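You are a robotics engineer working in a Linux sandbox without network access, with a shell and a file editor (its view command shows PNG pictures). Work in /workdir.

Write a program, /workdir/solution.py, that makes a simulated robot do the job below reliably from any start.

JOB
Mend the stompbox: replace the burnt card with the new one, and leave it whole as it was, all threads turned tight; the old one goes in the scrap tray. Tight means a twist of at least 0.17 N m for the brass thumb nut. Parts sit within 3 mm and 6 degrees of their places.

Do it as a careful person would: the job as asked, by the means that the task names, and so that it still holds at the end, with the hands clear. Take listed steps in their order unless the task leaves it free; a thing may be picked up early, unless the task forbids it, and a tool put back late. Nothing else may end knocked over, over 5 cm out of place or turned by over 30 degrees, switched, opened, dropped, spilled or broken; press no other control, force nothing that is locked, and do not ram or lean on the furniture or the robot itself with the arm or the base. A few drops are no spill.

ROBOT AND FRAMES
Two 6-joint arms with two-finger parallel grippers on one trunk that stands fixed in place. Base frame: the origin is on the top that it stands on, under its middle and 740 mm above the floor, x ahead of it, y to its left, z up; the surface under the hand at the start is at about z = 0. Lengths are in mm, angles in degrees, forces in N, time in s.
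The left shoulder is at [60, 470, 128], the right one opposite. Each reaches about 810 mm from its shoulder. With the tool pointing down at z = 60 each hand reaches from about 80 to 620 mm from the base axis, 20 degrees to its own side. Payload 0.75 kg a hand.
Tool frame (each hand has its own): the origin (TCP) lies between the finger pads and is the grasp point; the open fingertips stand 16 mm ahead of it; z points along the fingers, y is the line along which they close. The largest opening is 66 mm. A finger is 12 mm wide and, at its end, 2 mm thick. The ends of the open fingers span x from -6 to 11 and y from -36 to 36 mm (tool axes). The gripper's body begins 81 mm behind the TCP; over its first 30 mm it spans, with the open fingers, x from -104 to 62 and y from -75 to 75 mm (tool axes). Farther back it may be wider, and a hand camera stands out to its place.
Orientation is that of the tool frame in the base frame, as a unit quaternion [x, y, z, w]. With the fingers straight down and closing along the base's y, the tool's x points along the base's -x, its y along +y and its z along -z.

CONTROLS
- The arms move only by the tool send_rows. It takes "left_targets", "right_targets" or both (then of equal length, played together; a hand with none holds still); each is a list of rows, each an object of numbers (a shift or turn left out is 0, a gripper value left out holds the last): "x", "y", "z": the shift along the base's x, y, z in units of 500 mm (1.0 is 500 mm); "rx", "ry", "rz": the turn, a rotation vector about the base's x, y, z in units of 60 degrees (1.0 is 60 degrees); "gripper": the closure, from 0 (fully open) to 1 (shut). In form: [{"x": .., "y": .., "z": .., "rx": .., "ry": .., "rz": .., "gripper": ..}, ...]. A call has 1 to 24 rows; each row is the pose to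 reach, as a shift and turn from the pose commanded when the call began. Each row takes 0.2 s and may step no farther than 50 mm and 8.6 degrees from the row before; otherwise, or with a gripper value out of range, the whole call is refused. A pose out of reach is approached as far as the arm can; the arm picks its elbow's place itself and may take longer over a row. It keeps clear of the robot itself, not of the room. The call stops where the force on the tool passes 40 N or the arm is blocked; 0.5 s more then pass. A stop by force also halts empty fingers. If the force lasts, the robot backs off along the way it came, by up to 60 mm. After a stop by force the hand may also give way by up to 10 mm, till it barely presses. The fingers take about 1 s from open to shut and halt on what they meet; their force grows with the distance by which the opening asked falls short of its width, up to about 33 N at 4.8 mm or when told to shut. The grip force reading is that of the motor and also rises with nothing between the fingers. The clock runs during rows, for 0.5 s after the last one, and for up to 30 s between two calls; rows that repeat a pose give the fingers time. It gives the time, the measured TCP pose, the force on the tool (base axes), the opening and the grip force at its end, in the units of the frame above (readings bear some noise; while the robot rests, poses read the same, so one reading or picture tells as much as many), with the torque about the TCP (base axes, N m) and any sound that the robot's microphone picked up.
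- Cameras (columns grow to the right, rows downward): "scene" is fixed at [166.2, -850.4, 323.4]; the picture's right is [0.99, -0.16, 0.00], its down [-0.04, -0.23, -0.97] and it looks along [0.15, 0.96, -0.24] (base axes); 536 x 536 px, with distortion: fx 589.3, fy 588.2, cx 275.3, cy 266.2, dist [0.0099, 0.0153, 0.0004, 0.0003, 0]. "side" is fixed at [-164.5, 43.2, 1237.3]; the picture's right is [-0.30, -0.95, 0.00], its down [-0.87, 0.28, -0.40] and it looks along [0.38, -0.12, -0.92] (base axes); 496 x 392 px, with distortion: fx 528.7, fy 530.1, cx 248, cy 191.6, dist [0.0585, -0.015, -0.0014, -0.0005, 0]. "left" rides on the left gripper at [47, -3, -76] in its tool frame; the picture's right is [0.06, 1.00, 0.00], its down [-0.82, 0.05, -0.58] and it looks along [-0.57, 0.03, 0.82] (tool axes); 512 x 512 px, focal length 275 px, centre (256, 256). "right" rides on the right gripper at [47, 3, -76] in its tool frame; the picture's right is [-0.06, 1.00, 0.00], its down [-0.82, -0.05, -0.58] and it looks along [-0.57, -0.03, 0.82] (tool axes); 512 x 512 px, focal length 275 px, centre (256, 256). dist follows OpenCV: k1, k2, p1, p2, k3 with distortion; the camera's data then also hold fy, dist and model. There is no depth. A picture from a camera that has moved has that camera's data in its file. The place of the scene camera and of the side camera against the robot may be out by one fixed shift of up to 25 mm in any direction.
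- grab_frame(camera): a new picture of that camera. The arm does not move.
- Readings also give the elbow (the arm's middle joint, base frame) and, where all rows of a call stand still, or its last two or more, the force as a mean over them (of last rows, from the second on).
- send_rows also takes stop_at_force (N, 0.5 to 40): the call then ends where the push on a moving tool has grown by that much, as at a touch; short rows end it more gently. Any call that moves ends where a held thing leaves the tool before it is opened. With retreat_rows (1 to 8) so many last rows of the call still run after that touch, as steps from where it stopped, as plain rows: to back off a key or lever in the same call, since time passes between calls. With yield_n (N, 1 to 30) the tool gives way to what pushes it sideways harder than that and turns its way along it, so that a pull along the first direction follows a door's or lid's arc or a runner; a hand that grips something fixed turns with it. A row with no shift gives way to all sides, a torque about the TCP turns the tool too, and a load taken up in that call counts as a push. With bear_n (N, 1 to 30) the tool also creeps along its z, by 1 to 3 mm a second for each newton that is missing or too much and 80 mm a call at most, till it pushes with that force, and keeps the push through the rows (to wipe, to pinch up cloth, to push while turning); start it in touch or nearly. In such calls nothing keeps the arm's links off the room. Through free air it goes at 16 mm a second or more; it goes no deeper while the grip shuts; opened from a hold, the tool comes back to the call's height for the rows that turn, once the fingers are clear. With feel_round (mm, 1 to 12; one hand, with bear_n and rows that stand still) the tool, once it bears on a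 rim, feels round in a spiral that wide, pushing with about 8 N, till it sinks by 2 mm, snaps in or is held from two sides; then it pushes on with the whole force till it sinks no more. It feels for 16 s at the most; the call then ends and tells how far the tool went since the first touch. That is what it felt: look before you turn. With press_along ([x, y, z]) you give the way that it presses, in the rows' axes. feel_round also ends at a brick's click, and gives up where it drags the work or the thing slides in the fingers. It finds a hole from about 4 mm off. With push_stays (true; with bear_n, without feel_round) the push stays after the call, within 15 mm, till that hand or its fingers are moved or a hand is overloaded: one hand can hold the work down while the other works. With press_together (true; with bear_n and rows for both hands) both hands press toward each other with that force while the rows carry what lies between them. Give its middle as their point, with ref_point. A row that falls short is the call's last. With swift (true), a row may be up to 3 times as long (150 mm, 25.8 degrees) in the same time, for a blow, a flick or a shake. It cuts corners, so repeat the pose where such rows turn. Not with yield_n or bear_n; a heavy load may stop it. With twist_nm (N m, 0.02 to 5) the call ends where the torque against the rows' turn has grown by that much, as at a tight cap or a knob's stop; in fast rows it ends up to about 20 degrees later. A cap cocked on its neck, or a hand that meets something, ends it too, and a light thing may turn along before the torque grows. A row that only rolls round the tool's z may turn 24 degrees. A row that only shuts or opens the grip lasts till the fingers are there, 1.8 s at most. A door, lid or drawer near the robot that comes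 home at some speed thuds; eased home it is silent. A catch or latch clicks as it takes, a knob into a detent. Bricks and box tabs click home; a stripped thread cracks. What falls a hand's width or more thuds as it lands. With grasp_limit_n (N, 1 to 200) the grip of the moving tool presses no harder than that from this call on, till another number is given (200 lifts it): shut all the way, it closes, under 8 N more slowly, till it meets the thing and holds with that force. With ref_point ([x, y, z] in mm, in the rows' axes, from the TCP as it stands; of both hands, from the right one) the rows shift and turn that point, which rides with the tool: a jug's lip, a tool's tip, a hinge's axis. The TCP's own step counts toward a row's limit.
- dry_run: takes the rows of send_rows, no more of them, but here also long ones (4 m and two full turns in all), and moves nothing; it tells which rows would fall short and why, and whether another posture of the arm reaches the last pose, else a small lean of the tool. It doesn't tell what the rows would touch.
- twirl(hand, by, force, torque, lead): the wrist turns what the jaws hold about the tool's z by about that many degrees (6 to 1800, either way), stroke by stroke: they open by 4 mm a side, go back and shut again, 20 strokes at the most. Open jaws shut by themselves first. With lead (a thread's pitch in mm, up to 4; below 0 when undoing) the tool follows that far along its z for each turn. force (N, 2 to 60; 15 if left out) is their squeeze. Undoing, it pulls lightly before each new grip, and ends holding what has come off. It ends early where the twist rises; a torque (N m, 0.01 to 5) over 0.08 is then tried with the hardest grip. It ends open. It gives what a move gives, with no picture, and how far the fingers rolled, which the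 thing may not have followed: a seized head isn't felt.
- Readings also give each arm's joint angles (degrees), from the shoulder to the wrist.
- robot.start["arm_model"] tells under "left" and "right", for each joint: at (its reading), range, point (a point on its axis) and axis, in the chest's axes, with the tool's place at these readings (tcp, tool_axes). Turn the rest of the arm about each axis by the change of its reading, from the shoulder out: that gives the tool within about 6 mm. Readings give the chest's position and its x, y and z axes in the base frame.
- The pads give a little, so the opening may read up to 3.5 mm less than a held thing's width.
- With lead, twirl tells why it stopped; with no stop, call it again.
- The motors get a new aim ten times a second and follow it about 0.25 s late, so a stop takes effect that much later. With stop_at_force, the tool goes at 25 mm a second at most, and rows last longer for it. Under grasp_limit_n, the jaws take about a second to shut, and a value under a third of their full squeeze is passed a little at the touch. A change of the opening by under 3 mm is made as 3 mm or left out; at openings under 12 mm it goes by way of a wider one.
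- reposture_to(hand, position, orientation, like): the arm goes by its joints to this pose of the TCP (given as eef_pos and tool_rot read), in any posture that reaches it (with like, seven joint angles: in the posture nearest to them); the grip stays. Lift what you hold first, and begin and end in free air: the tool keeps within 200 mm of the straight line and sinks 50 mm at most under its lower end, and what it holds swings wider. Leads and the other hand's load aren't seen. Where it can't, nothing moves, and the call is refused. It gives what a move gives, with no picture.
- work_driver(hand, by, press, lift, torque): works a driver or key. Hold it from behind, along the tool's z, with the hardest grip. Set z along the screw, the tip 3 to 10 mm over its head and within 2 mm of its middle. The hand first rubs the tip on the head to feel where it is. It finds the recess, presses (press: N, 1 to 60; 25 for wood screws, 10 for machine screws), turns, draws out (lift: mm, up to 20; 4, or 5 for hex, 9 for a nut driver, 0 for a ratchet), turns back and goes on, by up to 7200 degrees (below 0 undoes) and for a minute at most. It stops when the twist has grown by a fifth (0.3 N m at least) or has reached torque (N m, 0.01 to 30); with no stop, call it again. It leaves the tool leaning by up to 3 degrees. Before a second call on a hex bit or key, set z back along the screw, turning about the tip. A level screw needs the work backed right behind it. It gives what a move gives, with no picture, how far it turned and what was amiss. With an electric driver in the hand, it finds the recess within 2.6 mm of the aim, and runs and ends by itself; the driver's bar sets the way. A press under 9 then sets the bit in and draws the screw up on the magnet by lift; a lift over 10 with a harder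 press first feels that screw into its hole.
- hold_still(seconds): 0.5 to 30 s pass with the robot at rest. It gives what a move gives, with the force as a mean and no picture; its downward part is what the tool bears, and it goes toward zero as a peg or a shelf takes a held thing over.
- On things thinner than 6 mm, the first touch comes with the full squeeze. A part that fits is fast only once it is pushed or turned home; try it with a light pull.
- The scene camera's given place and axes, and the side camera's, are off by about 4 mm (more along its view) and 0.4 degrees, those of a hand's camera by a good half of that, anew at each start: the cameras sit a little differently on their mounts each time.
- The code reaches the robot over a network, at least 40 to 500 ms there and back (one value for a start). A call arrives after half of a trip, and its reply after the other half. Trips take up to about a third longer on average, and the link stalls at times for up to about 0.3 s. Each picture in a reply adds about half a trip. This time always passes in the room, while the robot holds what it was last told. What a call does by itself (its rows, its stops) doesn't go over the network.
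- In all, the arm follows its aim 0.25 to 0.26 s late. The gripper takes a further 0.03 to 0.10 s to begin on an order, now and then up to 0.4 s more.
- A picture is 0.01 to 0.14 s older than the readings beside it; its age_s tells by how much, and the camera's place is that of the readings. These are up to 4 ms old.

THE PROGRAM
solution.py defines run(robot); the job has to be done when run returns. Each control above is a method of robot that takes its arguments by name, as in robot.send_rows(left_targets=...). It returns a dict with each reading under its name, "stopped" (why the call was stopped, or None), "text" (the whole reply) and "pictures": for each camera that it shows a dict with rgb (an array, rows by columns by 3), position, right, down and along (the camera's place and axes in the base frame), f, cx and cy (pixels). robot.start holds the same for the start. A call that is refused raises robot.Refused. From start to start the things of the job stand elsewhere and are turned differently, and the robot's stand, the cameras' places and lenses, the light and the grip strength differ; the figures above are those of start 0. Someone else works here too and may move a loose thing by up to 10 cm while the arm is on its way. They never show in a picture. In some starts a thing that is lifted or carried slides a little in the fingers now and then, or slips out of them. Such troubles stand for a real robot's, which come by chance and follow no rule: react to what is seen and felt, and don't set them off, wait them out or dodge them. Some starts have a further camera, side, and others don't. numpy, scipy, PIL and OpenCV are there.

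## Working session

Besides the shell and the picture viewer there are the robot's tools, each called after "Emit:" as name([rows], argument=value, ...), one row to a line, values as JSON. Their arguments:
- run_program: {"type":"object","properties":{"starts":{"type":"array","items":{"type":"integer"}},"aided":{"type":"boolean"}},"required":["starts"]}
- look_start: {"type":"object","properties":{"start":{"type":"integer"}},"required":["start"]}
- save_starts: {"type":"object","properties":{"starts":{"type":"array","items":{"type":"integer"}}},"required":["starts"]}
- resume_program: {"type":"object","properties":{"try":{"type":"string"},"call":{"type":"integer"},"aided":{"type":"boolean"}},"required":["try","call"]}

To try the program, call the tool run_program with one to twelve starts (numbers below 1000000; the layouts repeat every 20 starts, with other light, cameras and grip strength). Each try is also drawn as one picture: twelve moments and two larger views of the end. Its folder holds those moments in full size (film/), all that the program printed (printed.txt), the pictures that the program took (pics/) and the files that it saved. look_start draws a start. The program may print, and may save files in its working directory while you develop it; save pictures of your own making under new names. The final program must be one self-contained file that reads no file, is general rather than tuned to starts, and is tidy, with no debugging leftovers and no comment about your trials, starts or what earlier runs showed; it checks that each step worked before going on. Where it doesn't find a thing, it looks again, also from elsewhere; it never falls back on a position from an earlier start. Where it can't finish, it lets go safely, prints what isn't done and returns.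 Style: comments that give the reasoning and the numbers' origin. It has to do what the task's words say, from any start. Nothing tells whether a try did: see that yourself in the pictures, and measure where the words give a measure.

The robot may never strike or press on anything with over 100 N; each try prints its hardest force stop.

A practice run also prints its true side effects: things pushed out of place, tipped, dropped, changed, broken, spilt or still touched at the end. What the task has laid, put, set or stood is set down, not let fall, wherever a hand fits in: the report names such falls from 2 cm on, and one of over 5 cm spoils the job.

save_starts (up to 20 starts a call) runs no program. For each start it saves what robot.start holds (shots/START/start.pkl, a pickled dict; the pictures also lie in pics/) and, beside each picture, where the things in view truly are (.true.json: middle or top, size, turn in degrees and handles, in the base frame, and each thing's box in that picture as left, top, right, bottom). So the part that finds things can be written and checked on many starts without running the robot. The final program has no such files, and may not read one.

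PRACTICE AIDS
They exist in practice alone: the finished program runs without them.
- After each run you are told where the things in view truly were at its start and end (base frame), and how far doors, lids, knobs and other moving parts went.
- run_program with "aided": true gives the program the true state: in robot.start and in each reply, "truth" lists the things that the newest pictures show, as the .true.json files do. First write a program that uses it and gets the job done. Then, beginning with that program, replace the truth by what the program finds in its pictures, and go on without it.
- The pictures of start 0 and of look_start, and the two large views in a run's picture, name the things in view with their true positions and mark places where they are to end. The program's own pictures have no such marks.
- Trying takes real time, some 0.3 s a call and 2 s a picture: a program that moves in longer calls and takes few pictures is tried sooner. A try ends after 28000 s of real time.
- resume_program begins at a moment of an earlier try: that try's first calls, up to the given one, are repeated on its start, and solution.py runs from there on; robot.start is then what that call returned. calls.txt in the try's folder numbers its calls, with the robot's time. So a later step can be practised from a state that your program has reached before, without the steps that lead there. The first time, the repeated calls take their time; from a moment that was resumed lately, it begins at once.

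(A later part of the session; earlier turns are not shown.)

Emit:
run_program(starts=[104,105,106,107,108,109,110,111,114,115,116,117], aided=true)

```text
start 104: the program ran to its end; ended at 1130 s after 548 calls; force stops 0; side effects: none; picture: runs/046_start104/film.png
truly, at the start (base frame, mm): stompbox middle [163.0, 19.0, 29.0], turned -55.0 degrees; stompbox cover middle [190.0, 37.0, 28.0], turned -55.0 degrees; new card middle [300.0, 208.0, 22.0], turned -97.0 degrees; brass thumb nut middle [158.0, 83.0, 55.0], turned -55.0 degrees; brass thumb nut middle [222.0, -9.0, 55.0], turned -55.0 degrees; scrap tray top [313.0, -190.0, 4.0], turned -86.0 degrees; scrap tray middle [313.0, -190.0, 13.0], turned -86.0 degrees; stompbox leaflet middle [562.0, -13.0, 133.0], turned -78.0 degrees; spares board middle [288.0, 209.0, 8.0], turned -97.0 degrees; red synth plug middle [270.0, 455.0, 7.0], turned -90.0 degrees; red synth lead middle [386.0, 468.0, 2.0]; red synth plug middle [270.0, 480.0, 7.0], turned -90.0 degrees; yellow synth plug middle [270.0, 502.0, 7.0], turned -90.0 degrees; yellow synth lead middle [386.0, 514.0, 2.0]; yellow synth plug middle [270.0, 526.0, 7.0], turned -90.0 degrees; purple synth plug middle [270.0, 548.0, 7.0], turned -90.0 degrees
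truly, at the end (base frame, mm): stompbox middle [164.0, 19.0, 29.0], turned -54.0 degrees; stompbox cover middle [192.0, 38.0, 28.0], turned -54.0 degrees; new card middle [191.0, 38.0, 22.0], turned -54.0 degrees; brass thumb nut middle [158.0, 84.0, 55.0], turned 139.0 degrees; brass thumb nut middle [224.0, -7.0, 55.0], turned 140.0 degrees; burnt card middle [315.0, -190.0, 17.0], turned -85.0 degrees; scrap tray top [313.0, -190.0, 4.0], turned -86.0 degrees; red synth plug middle [270.0, 455.0, 7.0], turned -90.0 degrees; spares board middle [288.0, 209.0, 8.0], turned -97.0 degrees; blue synth plug middle [270.0, -456.0, 7.0], turned -90.0 degrees; red synth plug middle [270.0, 480.0, 7.0], turned -90.0 degrees; blue synth plug middle [270.0, -481.0, 7.0], turned -90.0 degrees; scrap tray middle [313.0, -190.0, 13.0], turned -86.0 degrees; yellow synth plug middle [270.0, 502.0, 7.0], turned -90.0 degrees; green synth plug middle [270.0, -502.0, 7.0], turned -90.0 degrees; yellow synth plug middle [270.0, 526.0, 7.0], turned -90.0 degrees
The stompbox is mended.

start 105: the program ran to its end; ended at 942 s after 562 calls; force stops 0; side effects: none; picture: runs/046_start105/film.png
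truly, at the start (base frame, mm): stompbox middle [205.0, 20.0, 29.0], turned -148.0 degrees; stompbox cover middle [223.0, -8.0, 28.0], turned -148.0 degrees; new card middle [355.0, 235.0, 22.0], turned -96.0 degrees; brass thumb nut middle [270.0, 22.0, 55.0], turned -148.0 degrees; brass thumb nut middle [176.0, -38.0, 55.0], turned -148.0 degrees; scrap tray top [345.0, -234.0, 4.0], turned -94.0 degrees; spares board middle [343.0, 236.0, 8.0], turned -96.0 degrees; scrap tray middle [345.0, -234.0, 13.0], turned -94.0 degrees; stompbox leaflet middle [618.0, 18.0, 133.0], turned -79.0 degrees; blue synth plug middle [320.0, -456.0, 7.0], turned -90.0 degrees; red synth plug middle [320.0, 455.0, 7.0], turned -90.0 degrees; blue synth plug middle [320.0, -481.0, 7.0], turned -90.0 degrees; blue synth lead middle [436.0, -468.0, 2.0]; red synth plug middle [320.0, 480.0, 7.0], turned -90.0 degrees; green synth plug middle [320.0, -502.0, 7.0], turned -90.0 degrees; red synth lead middle [436.0, 468.0, 2.0]
truly, at the end (base frame, mm): stompbox middle [204.0, 34.0, 29.0], turned -147.0 degrees; stompbox cover middle [223.0, 8.0, 28.0], turned -147.0 degrees; new card middle [222.0, 7.0, 22.0], turned -148.0 degrees; brass thumb nut middle [269.0, 37.0, 55.0], turned 53.0 degrees; brass thumb nut middle [175.0, -24.0, 55.0], turned 20.0 degrees; burnt card middle [348.0, -236.0, 17.0], turned -95.0 degrees; scrap tray top [345.0, -234.0, 4.0], turned -94.0 degrees; spares board middle [343.0, 236.0, 8.0], turned -96.0 degrees; red synth plug middle [320.0, 455.0, 7.0], turned -90.0 degrees; blue synth plug middle [320.0, -456.0, 7.0], turned -90.0 degrees; scrap tray middle [345.0, -234.0, 13.0], turned -94.0 degrees; red synth plug middle [320.0, 480.0, 7.0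], turned -90.0 degrees; blue synth plug middle [320.0, -481.0, 7.0], turned -90.0 degrees; yellow synth plug middle [320.0, 502.0, 7.0], turned -90.0 degrees; green synth plug middle [320.0, -502.0, 7.0], turned -90.0 degrees; yellow synth plug middle [320.0, 526.0, 7.0], turned -90.0 degrees
The stompbox is mended.

start 106: the program ran to its end; ended at 1031 s after 618 calls; force stops 0; side effects: none; picture: runs/046_start106/film.png
truly, at the start (base frame, mm): stompbox middle [356.0, -21.0, 29.0], turned -66.0 degrees; stompbox cover middle [386.0, -8.0, 28.0], turned -66.0 degrees; new card middle [309.0, 230.0, 22.0], turned -79.0 degrees; brass thumb nut middle [363.0, 43.0, 55.0], turned -66.0 degrees; brass thumb nut middle [409.0, -59.0, 55.0], turned -66.0 degrees; scrap tray top [290.0, -231.0, 4.0], turned -121.0 degrees; spares board middle [297.0, 228.0, 8.0], turned -79.0 degrees; scrap tray middle [290.0, -231.0, 13.0], turned -121.0 degrees; stompbox leaflet middle [575.0, 3.0, 133.0], turned -92.0 degrees; red synth plug middle [270.0, 455.0, 7.0], turned -90.0 degrees; red synth lead middle [386.0, 468.0, 2.0]; blue synth plug middle [270.0, -456.0, 7.0], turned -90.0 degrees; red synth plug middle [270.0, 480.0, 7.0], turned -90.0 degrees; blue synth lead middle [386.0, -468.0, 2.0]; blue synth plug middle [270.0, -481.0, 7.0], turned -90.0 degrees; yellow synth plug middle [270.0, 502.0, 7.0], turned -90.0 degrees
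truly, at the end (base frame, mm): stompbox middle [355.0, -25.0, 29.0], turned -65.0 degrees; stompbox cover middle [385.0, -11.0, 28.0], turned -65.0 degrees; new card middle [385.0, -11.0, 22.0], turned -65.0 degrees; brass thumb nut middle [361.0, 40.0, 55.0], turned 146.0 degrees; brass thumb nut middle [409.0, -62.0, 55.0], turned 153.0 degrees; burnt card middle [296.0, -233.0, 17.0], turned 59.0 degrees; scrap tray top [290.0, -231.0, 4.0], turned -121.0 degrees; scrap tray middle [290.0, -231.0, 13.0], turned -121.0 degrees; spares board middle [297.0, 228.0, 8.0], turned -79.0 degrees; blue synth plug middle [270.0, -456.0, 7.0], turned -90.0 degrees; red synth plug middle [270.0, 455.0, 7.0], turned -90.0 degrees; blue synth plug middle [270.0, -481.0, 7.0], turned -90.0 degrees; red synth plug middle [270.0, 480.0, 7.0], turned -90.0 degrees; green synth plug middle [270.0, -502.0, 7.0], turned -90.0 degrees; yellow synth plug middle [270.0, 502.0, 7.0], turned -90.0 degrees; green synth plug middle [270.0, -527.0, 7.0], turned -90.0 degrees
The stompbox is mended.

start 107: the program ran to its end; ended at 1263 s after 632 calls; force stops 0; side effects: none; picture: runs/046_start107/film.png
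truly, at the start (base frame, mm): stompbox middle [179.0, 66.0, 29.0], turned -59.0 degrees; stompbox cover middle [207.0, 83.0, 28.0], turned -59.0 degrees; new card middle [263.0, 258.0, 22.0], turned -85.0 degrees; brass thumb nut middle [178.0, 131.0, 55.0], turned -59.0 degrees; brass thumb nut middle [236.0, 35.0, 55.0], turned -59.0 degrees; scrap tray top [242.0, -181.0, 4.0], turned -57.0 degrees; stompbox leaflet middle [521.0, 32.0, 133.0], turned -94.0 degrees; spares board middle [251.0, 257.0, 8.0], turned -85.0 degrees; scrap tray middle [242.0, -181.0, 13.0], turned -57.0 degrees; red synth lead middle [336.0, 518.0, 2.0]; red synth plug middle [220.0, 506.0, 7.0], turned -90.0 degrees; red synth plug middle [220.0, 530.0, 7.0], turned -90.0 degrees; yellow synth lead middle [336.0, 565.0, 2.0]; yellow synth plug middle [220.0, 552.0, 7.0], turned -90.0 degrees; yellow synth plug middle [220.0, 577.0, 7.0], turned -90.0 degrees; purple synth lead middle [336.0, 611.0, 2.0]
truly, at the end (base frame, mm): stompbox middle [192.0, 26.0, 29.0], turned -59.0 degrees; stompbox cover middle [221.0, 43.0, 28.0], turned -59.0 degrees; new card middle [221.0, 43.0, 22.0], turned -59.0 degrees; brass thumb nut middle [192.0, 91.0, 55.0], turned -10.0 degrees; brass thumb nut middle [250.0, -5.0, 55.0], turned 149.0 degrees; burnt card middle [244.0, -182.0, 17.0], turned -57.0 degrees; scrap tray top [242.0, -181.0, 4.0], turned -57.0 degrees; blue synth plug middle [220.0, -405.0, 7.0], turned -90.0 degrees; spares board middle [251.0, 257.0, 8.0], turned -85.0 degrees; blue synth plug middle [220.0, -431.0, 7.0], turned -90.0 degrees; green synth plug middle [220.0, -451.0, 7.0], turned -90.0 degrees; scrap tray middle [242.0, -181.0, 13.0], turned -57.0 degrees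; green synth plug middle [220.0, -477.0, 7.0], turned -90.0 degrees; red synth plug middle [220.0, 506.0, 7.0], turned -90.0 degrees; white synth plug middle [220.0, -497.0, 7.0], turned -90.0 degrees; blue synth lead middle [336.0, -418.0, 2.0]
Setback: the thumb nut slipped out of the fingers.
Setback: the stompbox was lost from sight.
The stompbox is mended.

start 108: the program ran to its end; ended at 1124 s after 646 calls; force stops 0; side effects: none; picture: runs/046_start108/film.png
truly, at the start (base frame, mm): stompbox middle [344.0, 72.0, 29.0], turned -139.0 degrees; stompbox cover middle [366.0, 47.0, 28.0], turned -139.0 degrees; new card middle [303.0, 274.0, 22.0], turned -109.0 degrees; brass thumb nut middle [408.0, 84.0, 55.0], turned -139.0 degrees; brass thumb nut middle [323.0, 10.0, 55.0], turned -139.0 degrees; scrap tray top [292.0, -156.0, 4.0], turned -80.0 degrees; scrap tray middle [292.0, -156.0, 13.0], turned -80.0 degrees; spares board middle [292.0, 278.0, 8.0], turned -109.0 degrees; stompbox leaflet middle [573.0, 29.0, 133.0], turned -91.0 degrees; blue synth plug middle [270.0, -406.0, 7.0], turned -90.0 degrees; blue synth lead middle [386.0, -418.0, 2.0]; blue synth plug middle [270.0, -431.0, 7.0], turned -90.0 degrees; green synth plug middle [270.0, -452.0, 7.0], turned -90.0 degrees; red synth lead middle [386.0, 518.0, 2.0]; green synth lead middle [386.0, -464.0, 2.0]
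truly, at the end (base frame, mm): stompbox middle [350.0, 82.0, 29.0], turned -142.0 degrees; stompbox cover middle [371.0, 56.0, 28.0], turned -142.0 degrees; new card middle [370.0, 56.0, 22.0], turned -142.0 degrees; brass thumb nut middle [414.0, 91.0, 55.0], turned 65.0 degrees; brass thumb nut middle [326.0, 22.0, 55.0], turned 79.0 degrees; burnt card middle [298.0, -161.0, 17.0], turned -80.0 degrees; scrap tray top [292.0, -156.0, 4.0], turned -80.0 degrees; blue synth plug middle [270.0, -406.0, 7.0], turned -90.0 degrees; spares board middle [292.0, 278.0, 8.0], turned -109.0 degrees; blue synth plug middle [270.0, -431.0, 7.0], turned -90.0 degrees; green synth plug middle [270.0, -452.0, 7.0], turned -90.0 degrees; green synth plug middle [270.0, -477.0, 7.0], turned -90.0 degrees; white synth plug middle [270.0, -498.0, 7.0], turned -90.0 degrees; scrap tray middle [292.0, -156.0, 13.0], turned -80.0 degrees; white synth plug middle [270.0, -523.0, 7.0], turned -90.0 degrees; blue synth lead middle [386.0, -418.0, 2.0]
Setback: the cover slipped out of the fingers.
The stompbox is mended.

start 109: the program ran to its end; ended at 961 s after 575 calls; force stops 0; side effects: none; picture: runs/046_start109/film.png
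truly, at the start (base frame, mm): stompbox middle [239.0, 29.0, 29.0], turned -125.0 degrees; stompbox cover middle [266.0, 10.0, 28.0], turned -125.0 degrees; new card middle [360.0, 213.0, 22.0], turned -87.0 degrees; brass thumb nut middle [299.0, 55.0, 55.0], turned -125.0 degrees; brass thumb nut middle [234.0, -36.0, 55.0], turned -125.0 degrees; scrap tray top [360.0, -227.0, 4.0], turned -89.0 degrees; spares board middle [348.0, 212.0, 8.0], turned -87.0 degrees; scrap tray middle [360.0, -227.0, 13.0], turned -89.0 degrees; stompbox leaflet middle [649.0, -9.0, 133.0], turned -93.0 degrees; red synth plug middle [320.0, 455.0, 7.0], turned -90.0 degrees; red synth plug middle [320.0, 480.0, 7.0], turned -90.0 degrees; red synth lead middle [436.0, 468.0, 2.0]; yellow synth plug middle [320.0, 502.0, 7.0], turned -90.0 degrees; blue synth plug middle [320.0, -456.0, 7.0], turned -90.0 degrees; yellow synth plug middle [320.0, 526.0, 7.0], turned -90.0 degrees; yellow synth lead middle [436.0, 514.0, 2.0]
truly, at the end (base frame, mm): stompbox middle [238.0, 35.0, 29.0], turned -127.0 degrees; stompbox cover middle [264.0, 15.0, 28.0], turned -128.0 degrees; new card middle [264.0, 15.0, 22.0], turned -128.0 degrees; brass thumb nut middle [298.0, 60.0, 55.0], turned 69.0 degrees; brass thumb nut middle [230.0, -29.0, 55.0], turned 73.0 degrees; burnt card middle [354.0, -234.0, 17.0], turned -90.0 degrees; scrap tray top [360.0, -227.0, 4.0], turned -89.0 degrees; red synth plug middle [320.0, 455.0, 7.0], turned -90.0 degrees; spares board middle [346.0, 212.0, 8.0], turned -87.0 degrees; blue synth plug middle [320.0, -456.0, 7.0], turned -90.0 degrees; red synth plug middle [320.0, 480.0, 7.0], turned -90.0 degrees; scrap tray middle [360.0, -227.0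, 13.0], turned -89.0 degrees; yellow synth plug middle [320.0, 502.0, 7.0], turned -90.0 degrees; blue synth plug middle [320.0, -481.0, 7.0], turned -90.0 degrees; green synth plug middle [320.0, -502.0, 7.0], turned -90.0 degrees; yellow synth plug middle [320.0, 526.0, 7.0], turned -90.0 degrees
Setback: the cover slipped out of the fingers.
The stompbox is mended.

start 110: the program ran to its end; ended at 1001 s after 585 calls; force stops 0; side effects: none; picture: runs/046_start110/film.png
truly, at the start (base frame, mm): stompbox middle [217.0, -1.0, 29.0], turned -97.0 degrees; stompbox cover middle [250.0, -5.0, 28.0], turned -97.0 degrees; new card middle [308.0, 236.0, 22.0], turned -102.0 degrees; brass thumb nut middle [257.0, 50.0, 55.0], turned -97.0 degrees; brass thumb nut middle [242.0, -61.0, 55.0], turned -97.0 degrees; scrap tray top [292.0, -204.0, 4.0], turned -74.0 degrees; scrap tray middle [292.0, -204.0, 13.0], turned -74.0 degrees; spares board middle [296.0, 239.0, 8.0], turned -102.0 degrees; stompbox leaflet middle [573.0, 27.0, 133.0], turned -96.0 degrees; blue synth plug middle [270.0, -455.0, 7.0], turned -90.0 degrees; red synth lead middle [386.0, 468.0, 2.0]; blue synth lead middle [386.0, -468.0, 2.0]; blue synth plug middle [270.0, -481.0, 7.0], turned -90.0 degrees; yellow synth plug middle [270.0, 502.0, 7.0], turned -90.0 degrees; yellow synth lead middle [386.0, 515.0, 2.0]; green synth plug middle [270.0, -501.0, 7.0], turned -90.0 degrees
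truly, at the end (base frame, mm): stompbox middle [214.0, 2.0, 29.0], turned -96.0 degrees; stompbox cover middle [246.0, -1.0, 28.0], turned -95.0 degrees; new card middle [246.0, -1.0, 22.0], turned -96.0 degrees; brass thumb nut middle [252.0, 55.0, 55.0], turned 94.0 degrees; brass thumb nut middle [241.0, -57.0, 55.0], turned 109.0 degrees; burnt card middle [292.0, -201.0, 17.0], turned -73.0 degrees; scrap tray top [292.0, -204.0, 4.0], turned -74.0 degrees; spares board middle [296.0, 239.0, 8.0], turned -102.0 degrees; blue synth plug middle [270.0, -455.0, 7.0], turned -90.0 degrees; scrap tray middle [292.0, -204.0, 13.0], turned -74.0 degrees; blue synth plug middle [270.0, -481.0, 7.0], turned -90.0 degrees; green synth plug middle [270.0, -501.0, 7.0], turned -90.0 degrees; yellow synth plug middle [270.0, 502.0, 7.0], turned -90.0 degrees; green synth plug middle [270.0, -527.0, 7.0], turned -90.0 degrees; yellow synth plug middle [270.0, 527.0, 7.0], turned -90.0 degrees; white synth plug middle [270.0, -547.0, 7.0], turned -90.0 degrees
Setback: the thumb nut slipped out of the fingers.
Setback: the thumb nut slipped out of the fingers.
The stompbox is mended.

start 111: the program ran to its end; ended at 937 s after 525 calls; force stops 0; side effects: none; picture: runs/046_start111/film.png
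truly, at the start (base frame, mm): stompbox middle [340.0, -27.0, 29.0], turned -66.0 degrees; stompbox cover middle [370.0, -14.0, 28.0], turned -66.0 degrees; new card middle [305.0, 166.0, 22.0], turned -115.0 degrees; brass thumb nut middle [347.0, 37.0, 55.0], turned -66.0 degrees; brass thumb nut middle [393.0, -65.0, 55.0], turned -66.0 degrees; scrap tray top [312.0, -237.0, 4.0], turned -96.0 degrees; spares board middle [294.0, 171.0, 8.0], turned -115.0 degrees; scrap tray middle [312.0, -237.0, 13.0], turned -96.0 degrees; stompbox leaflet middle [590.0, -42.0, 133.0], turned -84.0 degrees; red synth lead middle [386.0, 418.0, 2.0]; yellow synth lead middle [386.0, 464.0, 2.0]; blue synth plug middle [270.0, -506.0, 7.0], turned -90.0 degrees; blue synth lead middle [386.0, -518.0, 2.0]
truly, at the end (base frame, mm): stompbox middle [335.0, -32.0, 29.0], turned -67.0 degrees; stompbox cover middle [366.0, -18.0, 28.0], turned -67.0 degrees; new card middle [365.0, -19.0, 22.0], turned -67.0 degrees; brass thumb nut middle [344.0, 33.0, 55.0], turned 147.0 degrees; brass thumb nut middle [387.0, -70.0, 55.0], turned 138.0 degrees; burnt card middle [313.0, -238.0, 17.0], turned -95.0 degrees; scrap tray top [312.0, -237.0, 4.0], turned -96.0 degrees; scrap tray middle [312.0, -237.0, 13.0], turned -96.0 degrees; spares board middle [294.0, 171.0, 8.0], turned -115.0 degrees; blue synth plug middle [270.0, -506.0, 7.0], turned -90.0 degrees; blue synth plug middle [270.0, -531.0, 7.0], turned -90.0 degrees; green synth plug middle [270.0, -552.0, 7.0], turned -90.0 degrees; green synth plug middle [270.0, -577.0, 7.0], turned -90.0 degrees; blue synth lead middle [386.0, -518.0, 2.0]; white synth plug middle [270.0, -598.0, 7.0], turned -90.0 degrees; green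 synth lead middle [386.0, -564.0, 2.0]
The stompbox is mended.

start 114: the program ran to its end; ended at 1254 s after 611 calls; force stops 0; side effects: none; picture: runs/046_start114/film.png
truly, at the start (base frame, mm): stompbox middle [229.0, 8.0, 29.0], turned -158.0 degrees; stompbox cover middle [241.0, -23.0, 28.0], turned -158.0 degrees; new card middle [303.0, 211.0, 22.0], turned -83.0 degrees; brass thumb nut middle [293.0, -2.0, 55.0], turned -158.0 degrees; brass thumb nut middle [189.0, -44.0, 55.0], turned -158.0 degrees; scrap tray top [306.0, -233.0, 4.0], turned -102.0 degrees; scrap tray middle [306.0, -233.0, 13.0], turned -102.0 degrees; spares board middle [291.0, 209.0, 8.0], turned -83.0 degrees; stompbox leaflet middle [575.0, -10.0, 133.0], turned -95.0 degrees; blue synth plug middle [270.0, -456.0, 7.0], turned -90.0 degrees; blue synth lead middle [386.0, -468.0, 2.0]; blue synth plug middle [270.0, -481.0, 7.0], turned -90.0 degrees; red synth plug middle [270.0, 455.0, 7.0], turned -90.0 degrees; green synth plug middle [270.0, -502.0, 7.0], turned -90.0 degrees; red synth lead middle [386.0, 468.0, 2.0]; green synth lead middle [386.0, -514.0, 2.0]
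truly, at the end (base frame, mm): stompbox middle [230.0, 21.0, 29.0], turned -156.0 degrees; stompbox cover middle [243.0, -7.0, 28.0], turned -156.0 degrees; new card middle [243.0, -9.0, 22.0], turned -155.0 degrees; brass thumb nut middle [294.0, 13.0, 55.0], turned 53.0 degrees; brass thumb nut middle [192.0, -31.0, 55.0], turned 57.0 degrees; burnt card middle [306.0, -230.0, 17.0], turned -102.0 degrees; scrap tray top [306.0, -233.0, 4.0], turned -102.0 degrees; blue synth plug middle [270.0, -456.0, 7.0], turned -90.0 degrees; scrap tray middle [306.0, -233.0, 13.0], turned -102.0 degrees; spares board middle [291.0, 209.0, 8.0], turned -83.0 degrees; red synth plug middle [270.0, 455.0, 7.0], turned -90.0 degrees; blue synth plug middle [270.0, -481.0, 7.0], turned -90.0 degrees; red synth plug middle [270.0, 480.0, 7.0], turned -90.0 degrees; green synth plug middle [270.0, -502.0, 7.0], turned -90.0 degrees; yellow synth plug middle [270.0, 502.0, 7.0], turned -90.0 degrees; green synth plug middle [270.0, -527.0, 7.0], turned -90.0 degrees
Setback: the cover was lost from sight.
The stompbox is mended.

start 115: the program ran to its end; ended at 1053 s after 568 calls; force stops 0; side effects: none; picture: runs/046_start115/film.png
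truly, at the start (base frame, mm): stompbox middle [312.0, 25.0, 29.0], turned -122.0 degrees; stompbox cover middle [340.0, 8.0, 28.0], turned -122.0 degrees; new card middle [296.0, 227.0, 22.0], turned -98.0 degrees; brass thumb nut middle [370.0, 56.0, 55.0], turned -122.0 degrees; brass thumb nut middle [311.0, -39.0, 55.0], turned -122.0 degrees; scrap tray top [295.0, -219.0, 4.0], turned -97.0 degrees; spares board middle [284.0, 229.0, 8.0], turned -98.0 degrees; scrap tray middle [295.0, -219.0, 13.0], turned -97.0 degrees; stompbox leaflet middle [563.0, 24.0, 133.0], turned -92.0 degrees; red synth lead middle [386.0, 468.0, 2.0]; blue synth plug middle [270.0, -455.0, 7.0], turned -90.0 degrees; blue synth lead middle [386.0, -468.0, 2.0]; yellow synth lead middle [386.0, 515.0, 2.0]
truly, at the end (base frame, mm): stompbox middle [309.0, 31.0, 29.0], turned -122.0 degrees; stompbox cover middle [338.0, 14.0, 28.0], turned -121.0 degrees; new card middle [337.0, 14.0, 22.0], turned -122.0 degrees; brass thumb nut middle [366.0, 62.0, 55.0], turned 85.0 degrees; brass thumb nut middle [308.0, -34.0, 55.0], turned 69.0 degrees; burnt card middle [298.0, -219.0, 17.0], turned -95.0 degrees; scrap tray top [295.0, -219.0, 4.0], turned -97.0 degrees; spares board middle [284.0, 229.0, 8.0], turned -98.0 degrees; blue synth plug middle [270.0, -455.0, 7.0], turned -90.0 degrees; scrap tray middle [295.0, -219.0, 13.0], turned -97.0 degrees; blue synth plug middle [270.0, -481.0, 7.0], turned -90.0 degrees; green synth plug middle [270.0, -501.0, 7.0], turned -90.0 degrees; green synth plug middle [270.0, -527.0, 7.0], turned -90.0 degrees; white synth plug middle [270.0, -547.0, 7.0], turned -90.0 degrees; blue synth lead middle [386.0, -468.0, 2.0]; red synth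 lead middle [386.0, 468.0, 2.0]
The stompbox is mended.

start 116: the program ran to its end; ended at 1170 s after 576 calls; force stops 0; side effects: none; picture: runs/046_start116/film.png
truly, at the start (base frame, mm): stompbox middle [186.0, 14.0, 29.0], turned -52.0 degrees; stompbox cover middle [211.0, 35.0, 28.0], turned -52.0 degrees; new card middle [294.0, 211.0, 22.0], turned -88.0 degrees; brass thumb nut middle [177.0, 79.0, 55.0], turned -52.0 degrees; brass thumb nut middle [246.0, -9.0, 55.0], turned -52.0 degrees; scrap tray top [307.0, -187.0, 4.0], turned -70.0 degrees; scrap tray middle [307.0, -187.0, 13.0], turned -70.0 degrees; spares board middle [282.0, 210.0, 8.0], turned -88.0 degrees; stompbox leaflet middle [573.0, 17.0, 133.0], turned -78.0 degrees; red synth plug middle [270.0, 455.0, 7.0], turned -90.0 degrees; red synth lead middle [386.0, 468.0, 2.0]; red synth plug middle [270.0, 480.0, 7.0], turned -90.0 degrees; yellow synth plug middle [270.0, 502.0, 7.0], turned -90.0 degrees; yellow synth lead middle [386.0, 514.0, 2.0]; yellow synth plug middle [270.0, 526.0, 7.0], turned -90.0 degrees; blue synth lead middle [386.0, -468.0, 2.0]
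truly, at the end (base frame, mm): stompbox middle [190.0, 13.0, 29.0], turned -51.0 degrees; stompbox cover middle [215.0, 32.0, 28.0], turned -51.0 degrees; new card middle [215.0, 33.0, 22.0], turned -52.0 degrees; brass thumb nut middle [180.0, 77.0, 55.0], turned 148.0 degrees; brass thumb nut middle [250.0, -10.0, 55.0], turned 151.0 degrees; burnt card middle [306.0, -186.0, 17.0], turned -71.0 degrees; scrap tray top [307.0, -187.0, 4.0], turned -70.0 degrees; red synth plug middle [270.0, 455.0, 7.0], turned -90.0 degrees; spares board middle [282.0, 210.0, 8.0], turned -88.0 degrees; blue synth plug middle [270.0, -456.0, 7.0], turned -90.0 degrees; red synth plug middle [270.0, 480.0, 7.0], turned -90.0 degrees; blue synth plug middle [270.0, -481.0, 7.0], turned -90.0 degrees; scrap tray middle [307.0, -187.0, 13.0], turned -70.0 degrees; yellow synth plug middle [270.0, 502.0, 7.0], turned -90.0 degrees; green synth plug middle [270.0, -502.0, 7.0], turned -90.0 degrees; yellow synth plug middle [270.0, 526.0, 7.0], turned -90.0 degrees
The stompbox is mended.

start 117: the program ran to its end; ended at 1164 s after 668 calls; force stops 0; side effects: none; picture: runs/046_start117/film.png
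truly, at the start (base frame, mm): stompbox middle [184.0, 3.0, 29.0], turned -38.0 degrees; stompbox cover middle [204.0, 29.0, 28.0], turned -38.0 degrees; new card middle [297.0, 223.0, 22.0], turned -97.0 degrees; brass thumb nut middle [160.0, 64.0, 55.0], turned -38.0 degrees; brass thumb nut middle [248.0, -6.0, 55.0], turned -38.0 degrees; scrap tray top [294.0, -209.0, 4.0], turned -93.0 degrees; spares board middle [286.0, 224.0, 8.0], turned -97.0 degrees; scrap tray middle [294.0, -209.0, 13.0], turned -93.0 degrees; stompbox leaflet middle [561.0, -31.0, 133.0], turned -105.0 degrees; red synth plug middle [270.0, 455.0, 7.0], turned -90.0 degrees; red synth lead middle [386.0, 468.0, 2.0]; red synth plug middle [270.0, 480.0, 7.0], turned -90.0 degrees; yellow synth plug middle [270.0, 502.0, 7.0], turned -90.0 degrees; yellow synth lead middle [386.0, 514.0, 2.0]; yellow synth plug middle [270.0, 526.0, 7.0], turned -90.0 degrees
truly, at the end (base frame, mm): stompbox middle [197.0, -8.0, 29.0], turned -27.0 degrees; stompbox cover middle [213.0, 21.0, 28.0], turned -28.0 degrees; new card middle [212.0, 22.0, 22.0], turned -28.0 degrees; brass thumb nut middle [162.0, 47.0, 55.0], turned 172.0 degrees; brass thumb nut middle [262.0, -4.0, 55.0], turned 72.0 degrees; burnt card middle [296.0, -206.0, 17.0], turned 89.0 degrees; scrap tray top [294.0, -209.0, 4.0], turned -93.0 degrees; spares board middle [286.0, 224.0, 8.0], turned -97.0 degrees; red synth plug middle [270.0, 455.0, 7.0], turned -90.0 degrees; scrap tray middle [294.0, -209.0, 13.0], turned -93.0 degrees; blue synth plug middle [270.0, -456.0, 7.0], turned -90.0 degrees; red synth plug middle [270.0, 480.0, 7.0], turned -90.0 degrees; blue synth plug middle [270.0, -481.0, 7.0],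 turned -90.0 degrees; yellow synth plug middle [270.0, 502.0, 7.0], turned -90.0 degrees; green synth plug middle [270.0, -502.0, 7.0], turned -90.0 degrees; yellow synth plug middle [270.0, 526.0, 7.0], turned -90.0 degrees
Setback: the thumb nut slipped out of the fingers.
Setback: the stompbox was lost from sight.
The stompbox is mended.
```

```bash
cd /workdir && ls && ls runs | tail -15 && cat tmp/sum.sh && wc -l src/*.py
```

```text
__pycache__
bak
build.sh
dev
pics
runs
shots
solution.py
src
start0
tmp
045_start97
045_start98
045_start99
046_start104
046_start105
046_start106
046_start107
046_start108
046_start109
046_start110
046_start111
046_start114
046_start115
046_start116
046_start117
#!/bin/bash
# one line per run, and the setbacks
for d in /workdir/runs/$1*; do
  echo "== $(basename $d) $(tail -1 $d/log.txt | cut -c1-60) pecks $(grep -c peck $d/log.txt) | $(grep 'rim felt' $d/log.txt | awk '{printf "%s/%s ",$5,$7}')| sunk $(grep ' sunk' $d/log.txt | awk '{printf "%s ",$3}')| $(tail -1 $d/printed.txt | cut -c1-70)"
  grep "SETBACK\|SHORT\|LOST\|Error\|RECENTRE" $d/log.txt | cut -c1-170 | head -${2:-6}
done
   365 src/a_vis.py
   226 src/b_parts.py
   141 src/b_stray.py
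   199 src/c_arm.py
   252 src/d_hand.py
   372 src/e_job.py
   292 src/e_mend.py
     4 src/x_exp.py
    64 src/z_dev.py
  1915 total
```

```bash
cd /workdir && cat src/e_mend.py
```

```text
# ---------------------------------------------------------------- the job

class Job(Bench):
    def take_from_box(self, hand, part):
        part.pose = self.box.pose @ self.seats[part]
        hand.hold(part, part.grips[0][2])
        self.fitted.remove(part)
        self.rebuild()

    def leave_on_box(self, hand, opening):
        self.fitted.append(hand.part)
        self.rebuild()
        hand.relax()
        hand.release(opening)

    def pinch(self, hand, nut):
        """Shut the fingers on a nut that ought to be on its stud."""
        hand.set_opening(0)
        if not hand.spans(25):
            self.fitted.remove(nut)
            self.rebuild()
            nut.pose, nut.astray = self.box.pose @ self.seats[nut], True
            raise Setback("the thumb nut isn't on its stud")

    def strokes(self, hand, angle, heights):
        """Count the strokes on a nut, one for each height, and wind the open hand back to this angle before each.

        A hand that is off the nut's axis drags the box round, and more so with each stroke. The tool is then
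        pulled aside by more than the 3 mm that friction explains, and has to be lined up again.
        """
        centred, start = inv(self.box.pose) @ hand.tool(), hand.read
        for stroke, height in enumerate(heights):
            if norm(between(start, hand.read)[:2]) > 3.5:
                say('RECENTRE', between(start, hand.read)[:2])  #D
                hand.set_opening(36)
                hand.align(self.box, centred, 1.1)
            hand.wind(angle, 36, height)
            start = hand.read
            yield stroke

    # ------------------------------------------------------------ taking apart

    def take_off_nut(self, nut):
        if nut not in self.fitted:
            return
        seat = self.seats[nut]
        hand, tool = self.plan_grip(self.on_nut(24.5), [self.box.pose @ seat])
        self.reach_for(hand, self.box, seat @ tool, 36)
        hand.align(self.box, seat @ tool, 1.1)
        # The thread is 6 turns long, and a stroke makes 300 of the wrist's 350 degrees.
        for _ in self.strokes(hand, 150, hand.read[2, 3] + 0.4 * np.arange(8)):
            self.pinch(hand, nut)
            hand.roll(-300)
            rep(hand, '   stroke')  #D
        nut.reshape(NUT_TOP)
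        self.take_from_box(hand, nut)
        hand.grip = inv(hand.tool()) @ raised(nut.pose, 6)
        start = hand.tool()
        hand.go(raised(start, 12), step=4)
        if hand.tool()[2, 3] < start[2, 3] + 4:
            self.leave_on_box(hand, 36)
            raise Setback('the thumb nut is still on its thread')
        self.park(hand)

    def take_off_cover(self):
        if self.cover not in self.fitted:
            return
        seat = self.box.pose @ SEAT
        place = self.free_place(self.nearest(seat), self.cover, seat)
        hand, tool = self.plan_grip(self.across(self.cover), [seat, place])
        self.reach_for(hand, self.box, SEAT @ tool, 66)
        self.take_from_box(hand, self.cover)
        # The holes leave the studs after 12 mm; the walls then pass the card with 5 mm to spare.
        hand.go(raised(hand.tool(), 15), step=5)
        hand.go(self.box.pose @ raised(SEAT, 60) @ inv(hand.grip), step=10)
        self.set_down(hand, place)

    def pull_card(self, hand):
        """A straight pull would lift the box; rocking the card about its connector frees it at about 20 degrees."""
        start, hinge, hand.heard = hand.tool(), self.box.pose @ pose((0, 33, 12)), ''
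        for angle in (*range(4, 33, 4), 20, 8):
            hand.bear([hand.reading(hinge @ pose(turn=(-angle, 0, 0)) @ inv(hinge) @ start)], -5)
            rep(hand, '   pry %d' % angle)  #D
            if 'pop' in hand.heard:
                hand.go(raised(start, 15), step=5)
                return
            if not hand.spans(17.7):
                break
        self.leave_on_box(hand, 34)
        hand.go(raised(start, 15), step=5)
        raise Setback("the burnt card didn't come out of its socket")

    def is_scrapped(self, hand):
        """Measure the tray, and tell whether the burnt card is in it."""
        hand.travel(pose((*self.tray.pose[:2, 3], 170)) @ DOWN, 66)
        if not (hand.sight(self.tray, 45) or self.look_round(hand, self.tray)):
            raise Setback('the scrap tray is nowhere in sight')
        if self.burnt in self.fitted:
            return False
        hand.sight(self.burnt, 45, hand.view)
        return self.in_tray(self.burnt)

    def scrap_card(self):
        card = self.burnt
        source = self.box.pose @ SEAT if card in self.fitted else card.pose
        hand, tool = self.plan_grip(self.across(card), [source, pose(self.tray.pose[:3, 3], yaw_of(source))])
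        # The held card would hide the tray, so that is measured first.
        if self.is_scrapped(hand):
            return
        if card in self.fitted:
            self.reach_for(hand, self.box, SEAT @ tool, 34)
            self.take_from_box(hand, card)
            self.pull_card(hand)
        else:
            self.pick(hand, card, tool)
        places = [self.tray.pose @ pose((0, 0, 4), yaw) for yaw in (0, 180)]
        place = min(places, key=lambda T: abs(wrap(yaw_of(T) - yaw_of(source))) + abs(hand.roll_at(T @ tool)))
        self.set_down(hand, place)
        if not self.is_scrapped(hand):
            raise Setback("the burnt card isn't inside the tray")

    # ------------------------------------------------------------ putting together

    def insert(self, part, tools, hover, rim, play):
        """Fetch the part and start it in its seat. Gives the hand, and how far the part has sunk past the rim.

        A held part hides most of the box, so the empty hand measures the box first, from the very same pose.
        """
        seat = self.seats[part]
        hand, tool = self.plan_grip(tools, [self.box.pose @ seat] + [part.pose] * bool(part.period))
        self.approach(hand, self.box, seat @ tool, 66)
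        hand.align(self.box, raised(seat @ tool, hover), 3.0)
        if part in self.nuts:
            # The cover has play on the studs, so the stud itself is measured too.
            box, sideways = hand.in_view(self.box), (1, 1, 0.01, 0.01, 0.01, 0.01)
            stud = hand.view.fit(STUD, box @ seat, sideways, (4, 3, 2), (0, 0, 0), [(COVER, box @ SEAT)])
            say('   stud', stud.share, stud.count, (inv(box @ seat) @ stud.T)[:2, 3])  #D
            seat = inv(box) @ stud.T if stud.share > 0.6 else seat
            turns = [pose(part.pose[:3, 3], yaw_of(self.box.pose) + yaw) for yaw in (0, 60, -60)]
            part.pose = min(turns, key=lambda T: max(abs(hand.roll_at(T @ tool)), 150))
        self.pick(hand, part, tool)
        hand.look()
        self.carry(hand, self.box.pose @ raised(seat, hover))
        try:
            hand.align(self.box, raised(seat, hover), 2.0)
        except Setback:
            if hand.part:
                self.look_round(hand, self.box)
            raise
        hand.heard = ''
        return hand, hand.seek(self.box, seat, rim, play)

    def fit_card(self):
        hand, _ = self.insert(self.card, self.across(self.card), hover=50, rim=7, play=0.6)
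        say('sunk %.1f' % _)  #D
        # A plug goes home under 6 to 30 N; the push grows only until it is heard to.
        for force in range(8, 33, 4):
            if 'snap' not in hand.heard:
                hand.check_grip()
                hand.bear([hand.read], force)
                rep(hand, '   bear %d' % force); say('   offset', hand.offset(self.box, SEAT))  #D
        if 'snap' not in hand.heard:
            raise Setback("the new card didn't snap into its socket")
        self.leave_on_box(hand, 34)

    def fit_cover(self):
        self.take_off_cover()
        hand, sunk = self.insert(self.cover, self.across(self.cover), hover=58, rim=12, play=1.0)
        say('sunk %.1f' % sunk)  #D
        if sunk < 9.5:
            raise Setback("the cover didn't go all the way down")
        self.leave_on_box(hand, 66)

    def fit_nut(self, nut):
        self.take_off_nut(nut)
        hand, _ = self.insert(nut, self.on_nut(20), hover=30, rim=10, play=0.6)
        # The nut may have slid in the fingers, but the strokes have to turn about its axis.
        on_axis = hand.grip @ pose((0, 0, 20), yaw_of(inv(hand.grip) @ DOWN)) @ DOWN
        say('sunk %.1f' % _, 'off axis', between(np.eye(4), on_axis))  #D
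        # The nut has 6 mm to go down. At this height the fingertips stay 7 mm over the cover.
        height = (hand.tool() @ on_axis)[2, 3] - 2.5
        self.leave_on_box(hand, 36)
        if norm(between(np.eye(4), on_axis)[[0, 1, 3, 4]]) > 2:
            hand.go(hand.tool() @ on_axis, within=1.0)
        # Seven quick strokes stop 60 degrees short of the thread's end, as a stop at speed would come 20 degrees late.
        for stroke in self.strokes(hand, -150, [height] * 11):
            if stroke < 7:
                self.spin_on(hand, nut, stroke)
            elif self.tighten(hand, nut):
                hand.set_opening(36)
                return
        raise Setback("the thumb nut doesn't come tight")

    def spin_on(self, hand, nut, stroke):
        """A quick stroke. The first two press a little, so that the thread takes."""
        self.pinch(hand, nut)
        if stroke < 2:
            hand.lean_on(3)
        free = hand.roll(300, twist_nm=0.15)
        rep(hand, '   stroke', ('brass thumb nut', 'stompbox'))  #D
        if stroke < 2 and free:
            hand.lean_on(-3)
        if not free and stroke < 5:
            raise Setback('the thumb nut binds before it is down')

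    def tighten(self, hand, nut):
        """A slow stroke, in steps of 3 degrees; each adds 0.04 N m once the nut is down. Tells whether it is tight.

        Stopping when three readings average 0.27 N m over the wrist's friction leaves about 0.31: well over the 0.17
        asked, even without the thread's drag of 0.06. Eight that average 0.2 will do if the pads or the box slip first.
        """
        friction, twists = [], []
        for _ in range(9):
            hand.roll(3)
            friction.append(hand.twist())
        self.pinch(hand, nut)
        while hand.sense * hand.joints[5] < 155 and hand.spans(25):
            hand.roll(3)
            twists.append(hand.twist() - np.mean(friction[1:]))
            if sum(twists[-3:]) > 3 * 0.27 or sum(twists[-8:]) > 8 * 0.2:
                say('tight', np.array(friction), len(twists), np.array(twists[-10:])); rep(hand, 'tight', ('brass thumb nut', 'stompbox'))  #D
                return True
        return False

    # ------------------------------------------------------------ the whole

    def free(self, hand):
        if hand.part is not None:
            hand.go(raised(hand.tool(), 15), step=5)
            self.park(hand)
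        elif hand.tool()[2, 3] < 100:
            hand.set_opening(min(hand.width + 14, 66))

    def attempt(self, step):
        """After a setback, free the hands, stand any stray part on the bench, and begin the step again.

        Eight rounds leave room for a part that lies upside down, which takes three to right.
        """
        for setbacks in range(8):
            try:
                if setbacks:
                    for hand in self.hands:
                        self.free(hand)
                    for part in self.seats:
                        if part.astray:
                            self.rescue(part)
                step()
                return True
            except (Setback, self.robot.Refused) as why:
                print(f'Setback: {why}.')
                say('SETBACK', why)  #D
        return False

    def withdraw(self):
        """Leave the hands empty and clear. A part that finds no free place is lowered on to whatever is under it."""
        for hand in self.hands:
            with suppress(Setback, self.robot.Refused):
                self.free(hand)
            with suppress(Setback, self.robot.Refused):
                if hand.part is not None:
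                    hand.lower(hand.tool()[2, 3])
                    hand.relax()
                    hand.release(min(hand.width + 16, 66))
            with suppress(Setback, self.robot.Refused):
                self.rest(hand)

    def run(self):
        first, second = self.nuts
        steps = [('find the box, the new card and the tray', self.find_things),
                 ('take off the first nut', lambda: self.take_off_nut(first)),
                 ('take off the second nut', lambda: self.take_off_nut(second)),
                 ('take off the cover', self.take_off_cover),
                 ('put the burnt card in the tray', self.scrap_card),
                 ('plug in the new card', self.fit_card),
                 ('put the cover back', self.fit_cover),
                 ('tighten the first nut', lambda: self.fit_nut(first)),
                 ('tighten the second nut', lambda: self.fit_nut(second)),
                 ('see that the burnt card is still in the tray', self.scrap_card)]
        try:
            while steps and self.attempt(steps[0][1]):
                mark(steps[0][0])  #D
                steps.pop(0)
        finally:
            self.withdraw()
            print('Not done: ' + '; '.join(name for name, _ in steps) + '.' if steps else 'The stompbox is mended.')
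        experiment(self)  #D


def run(robot):
    Job(robot).run()
```

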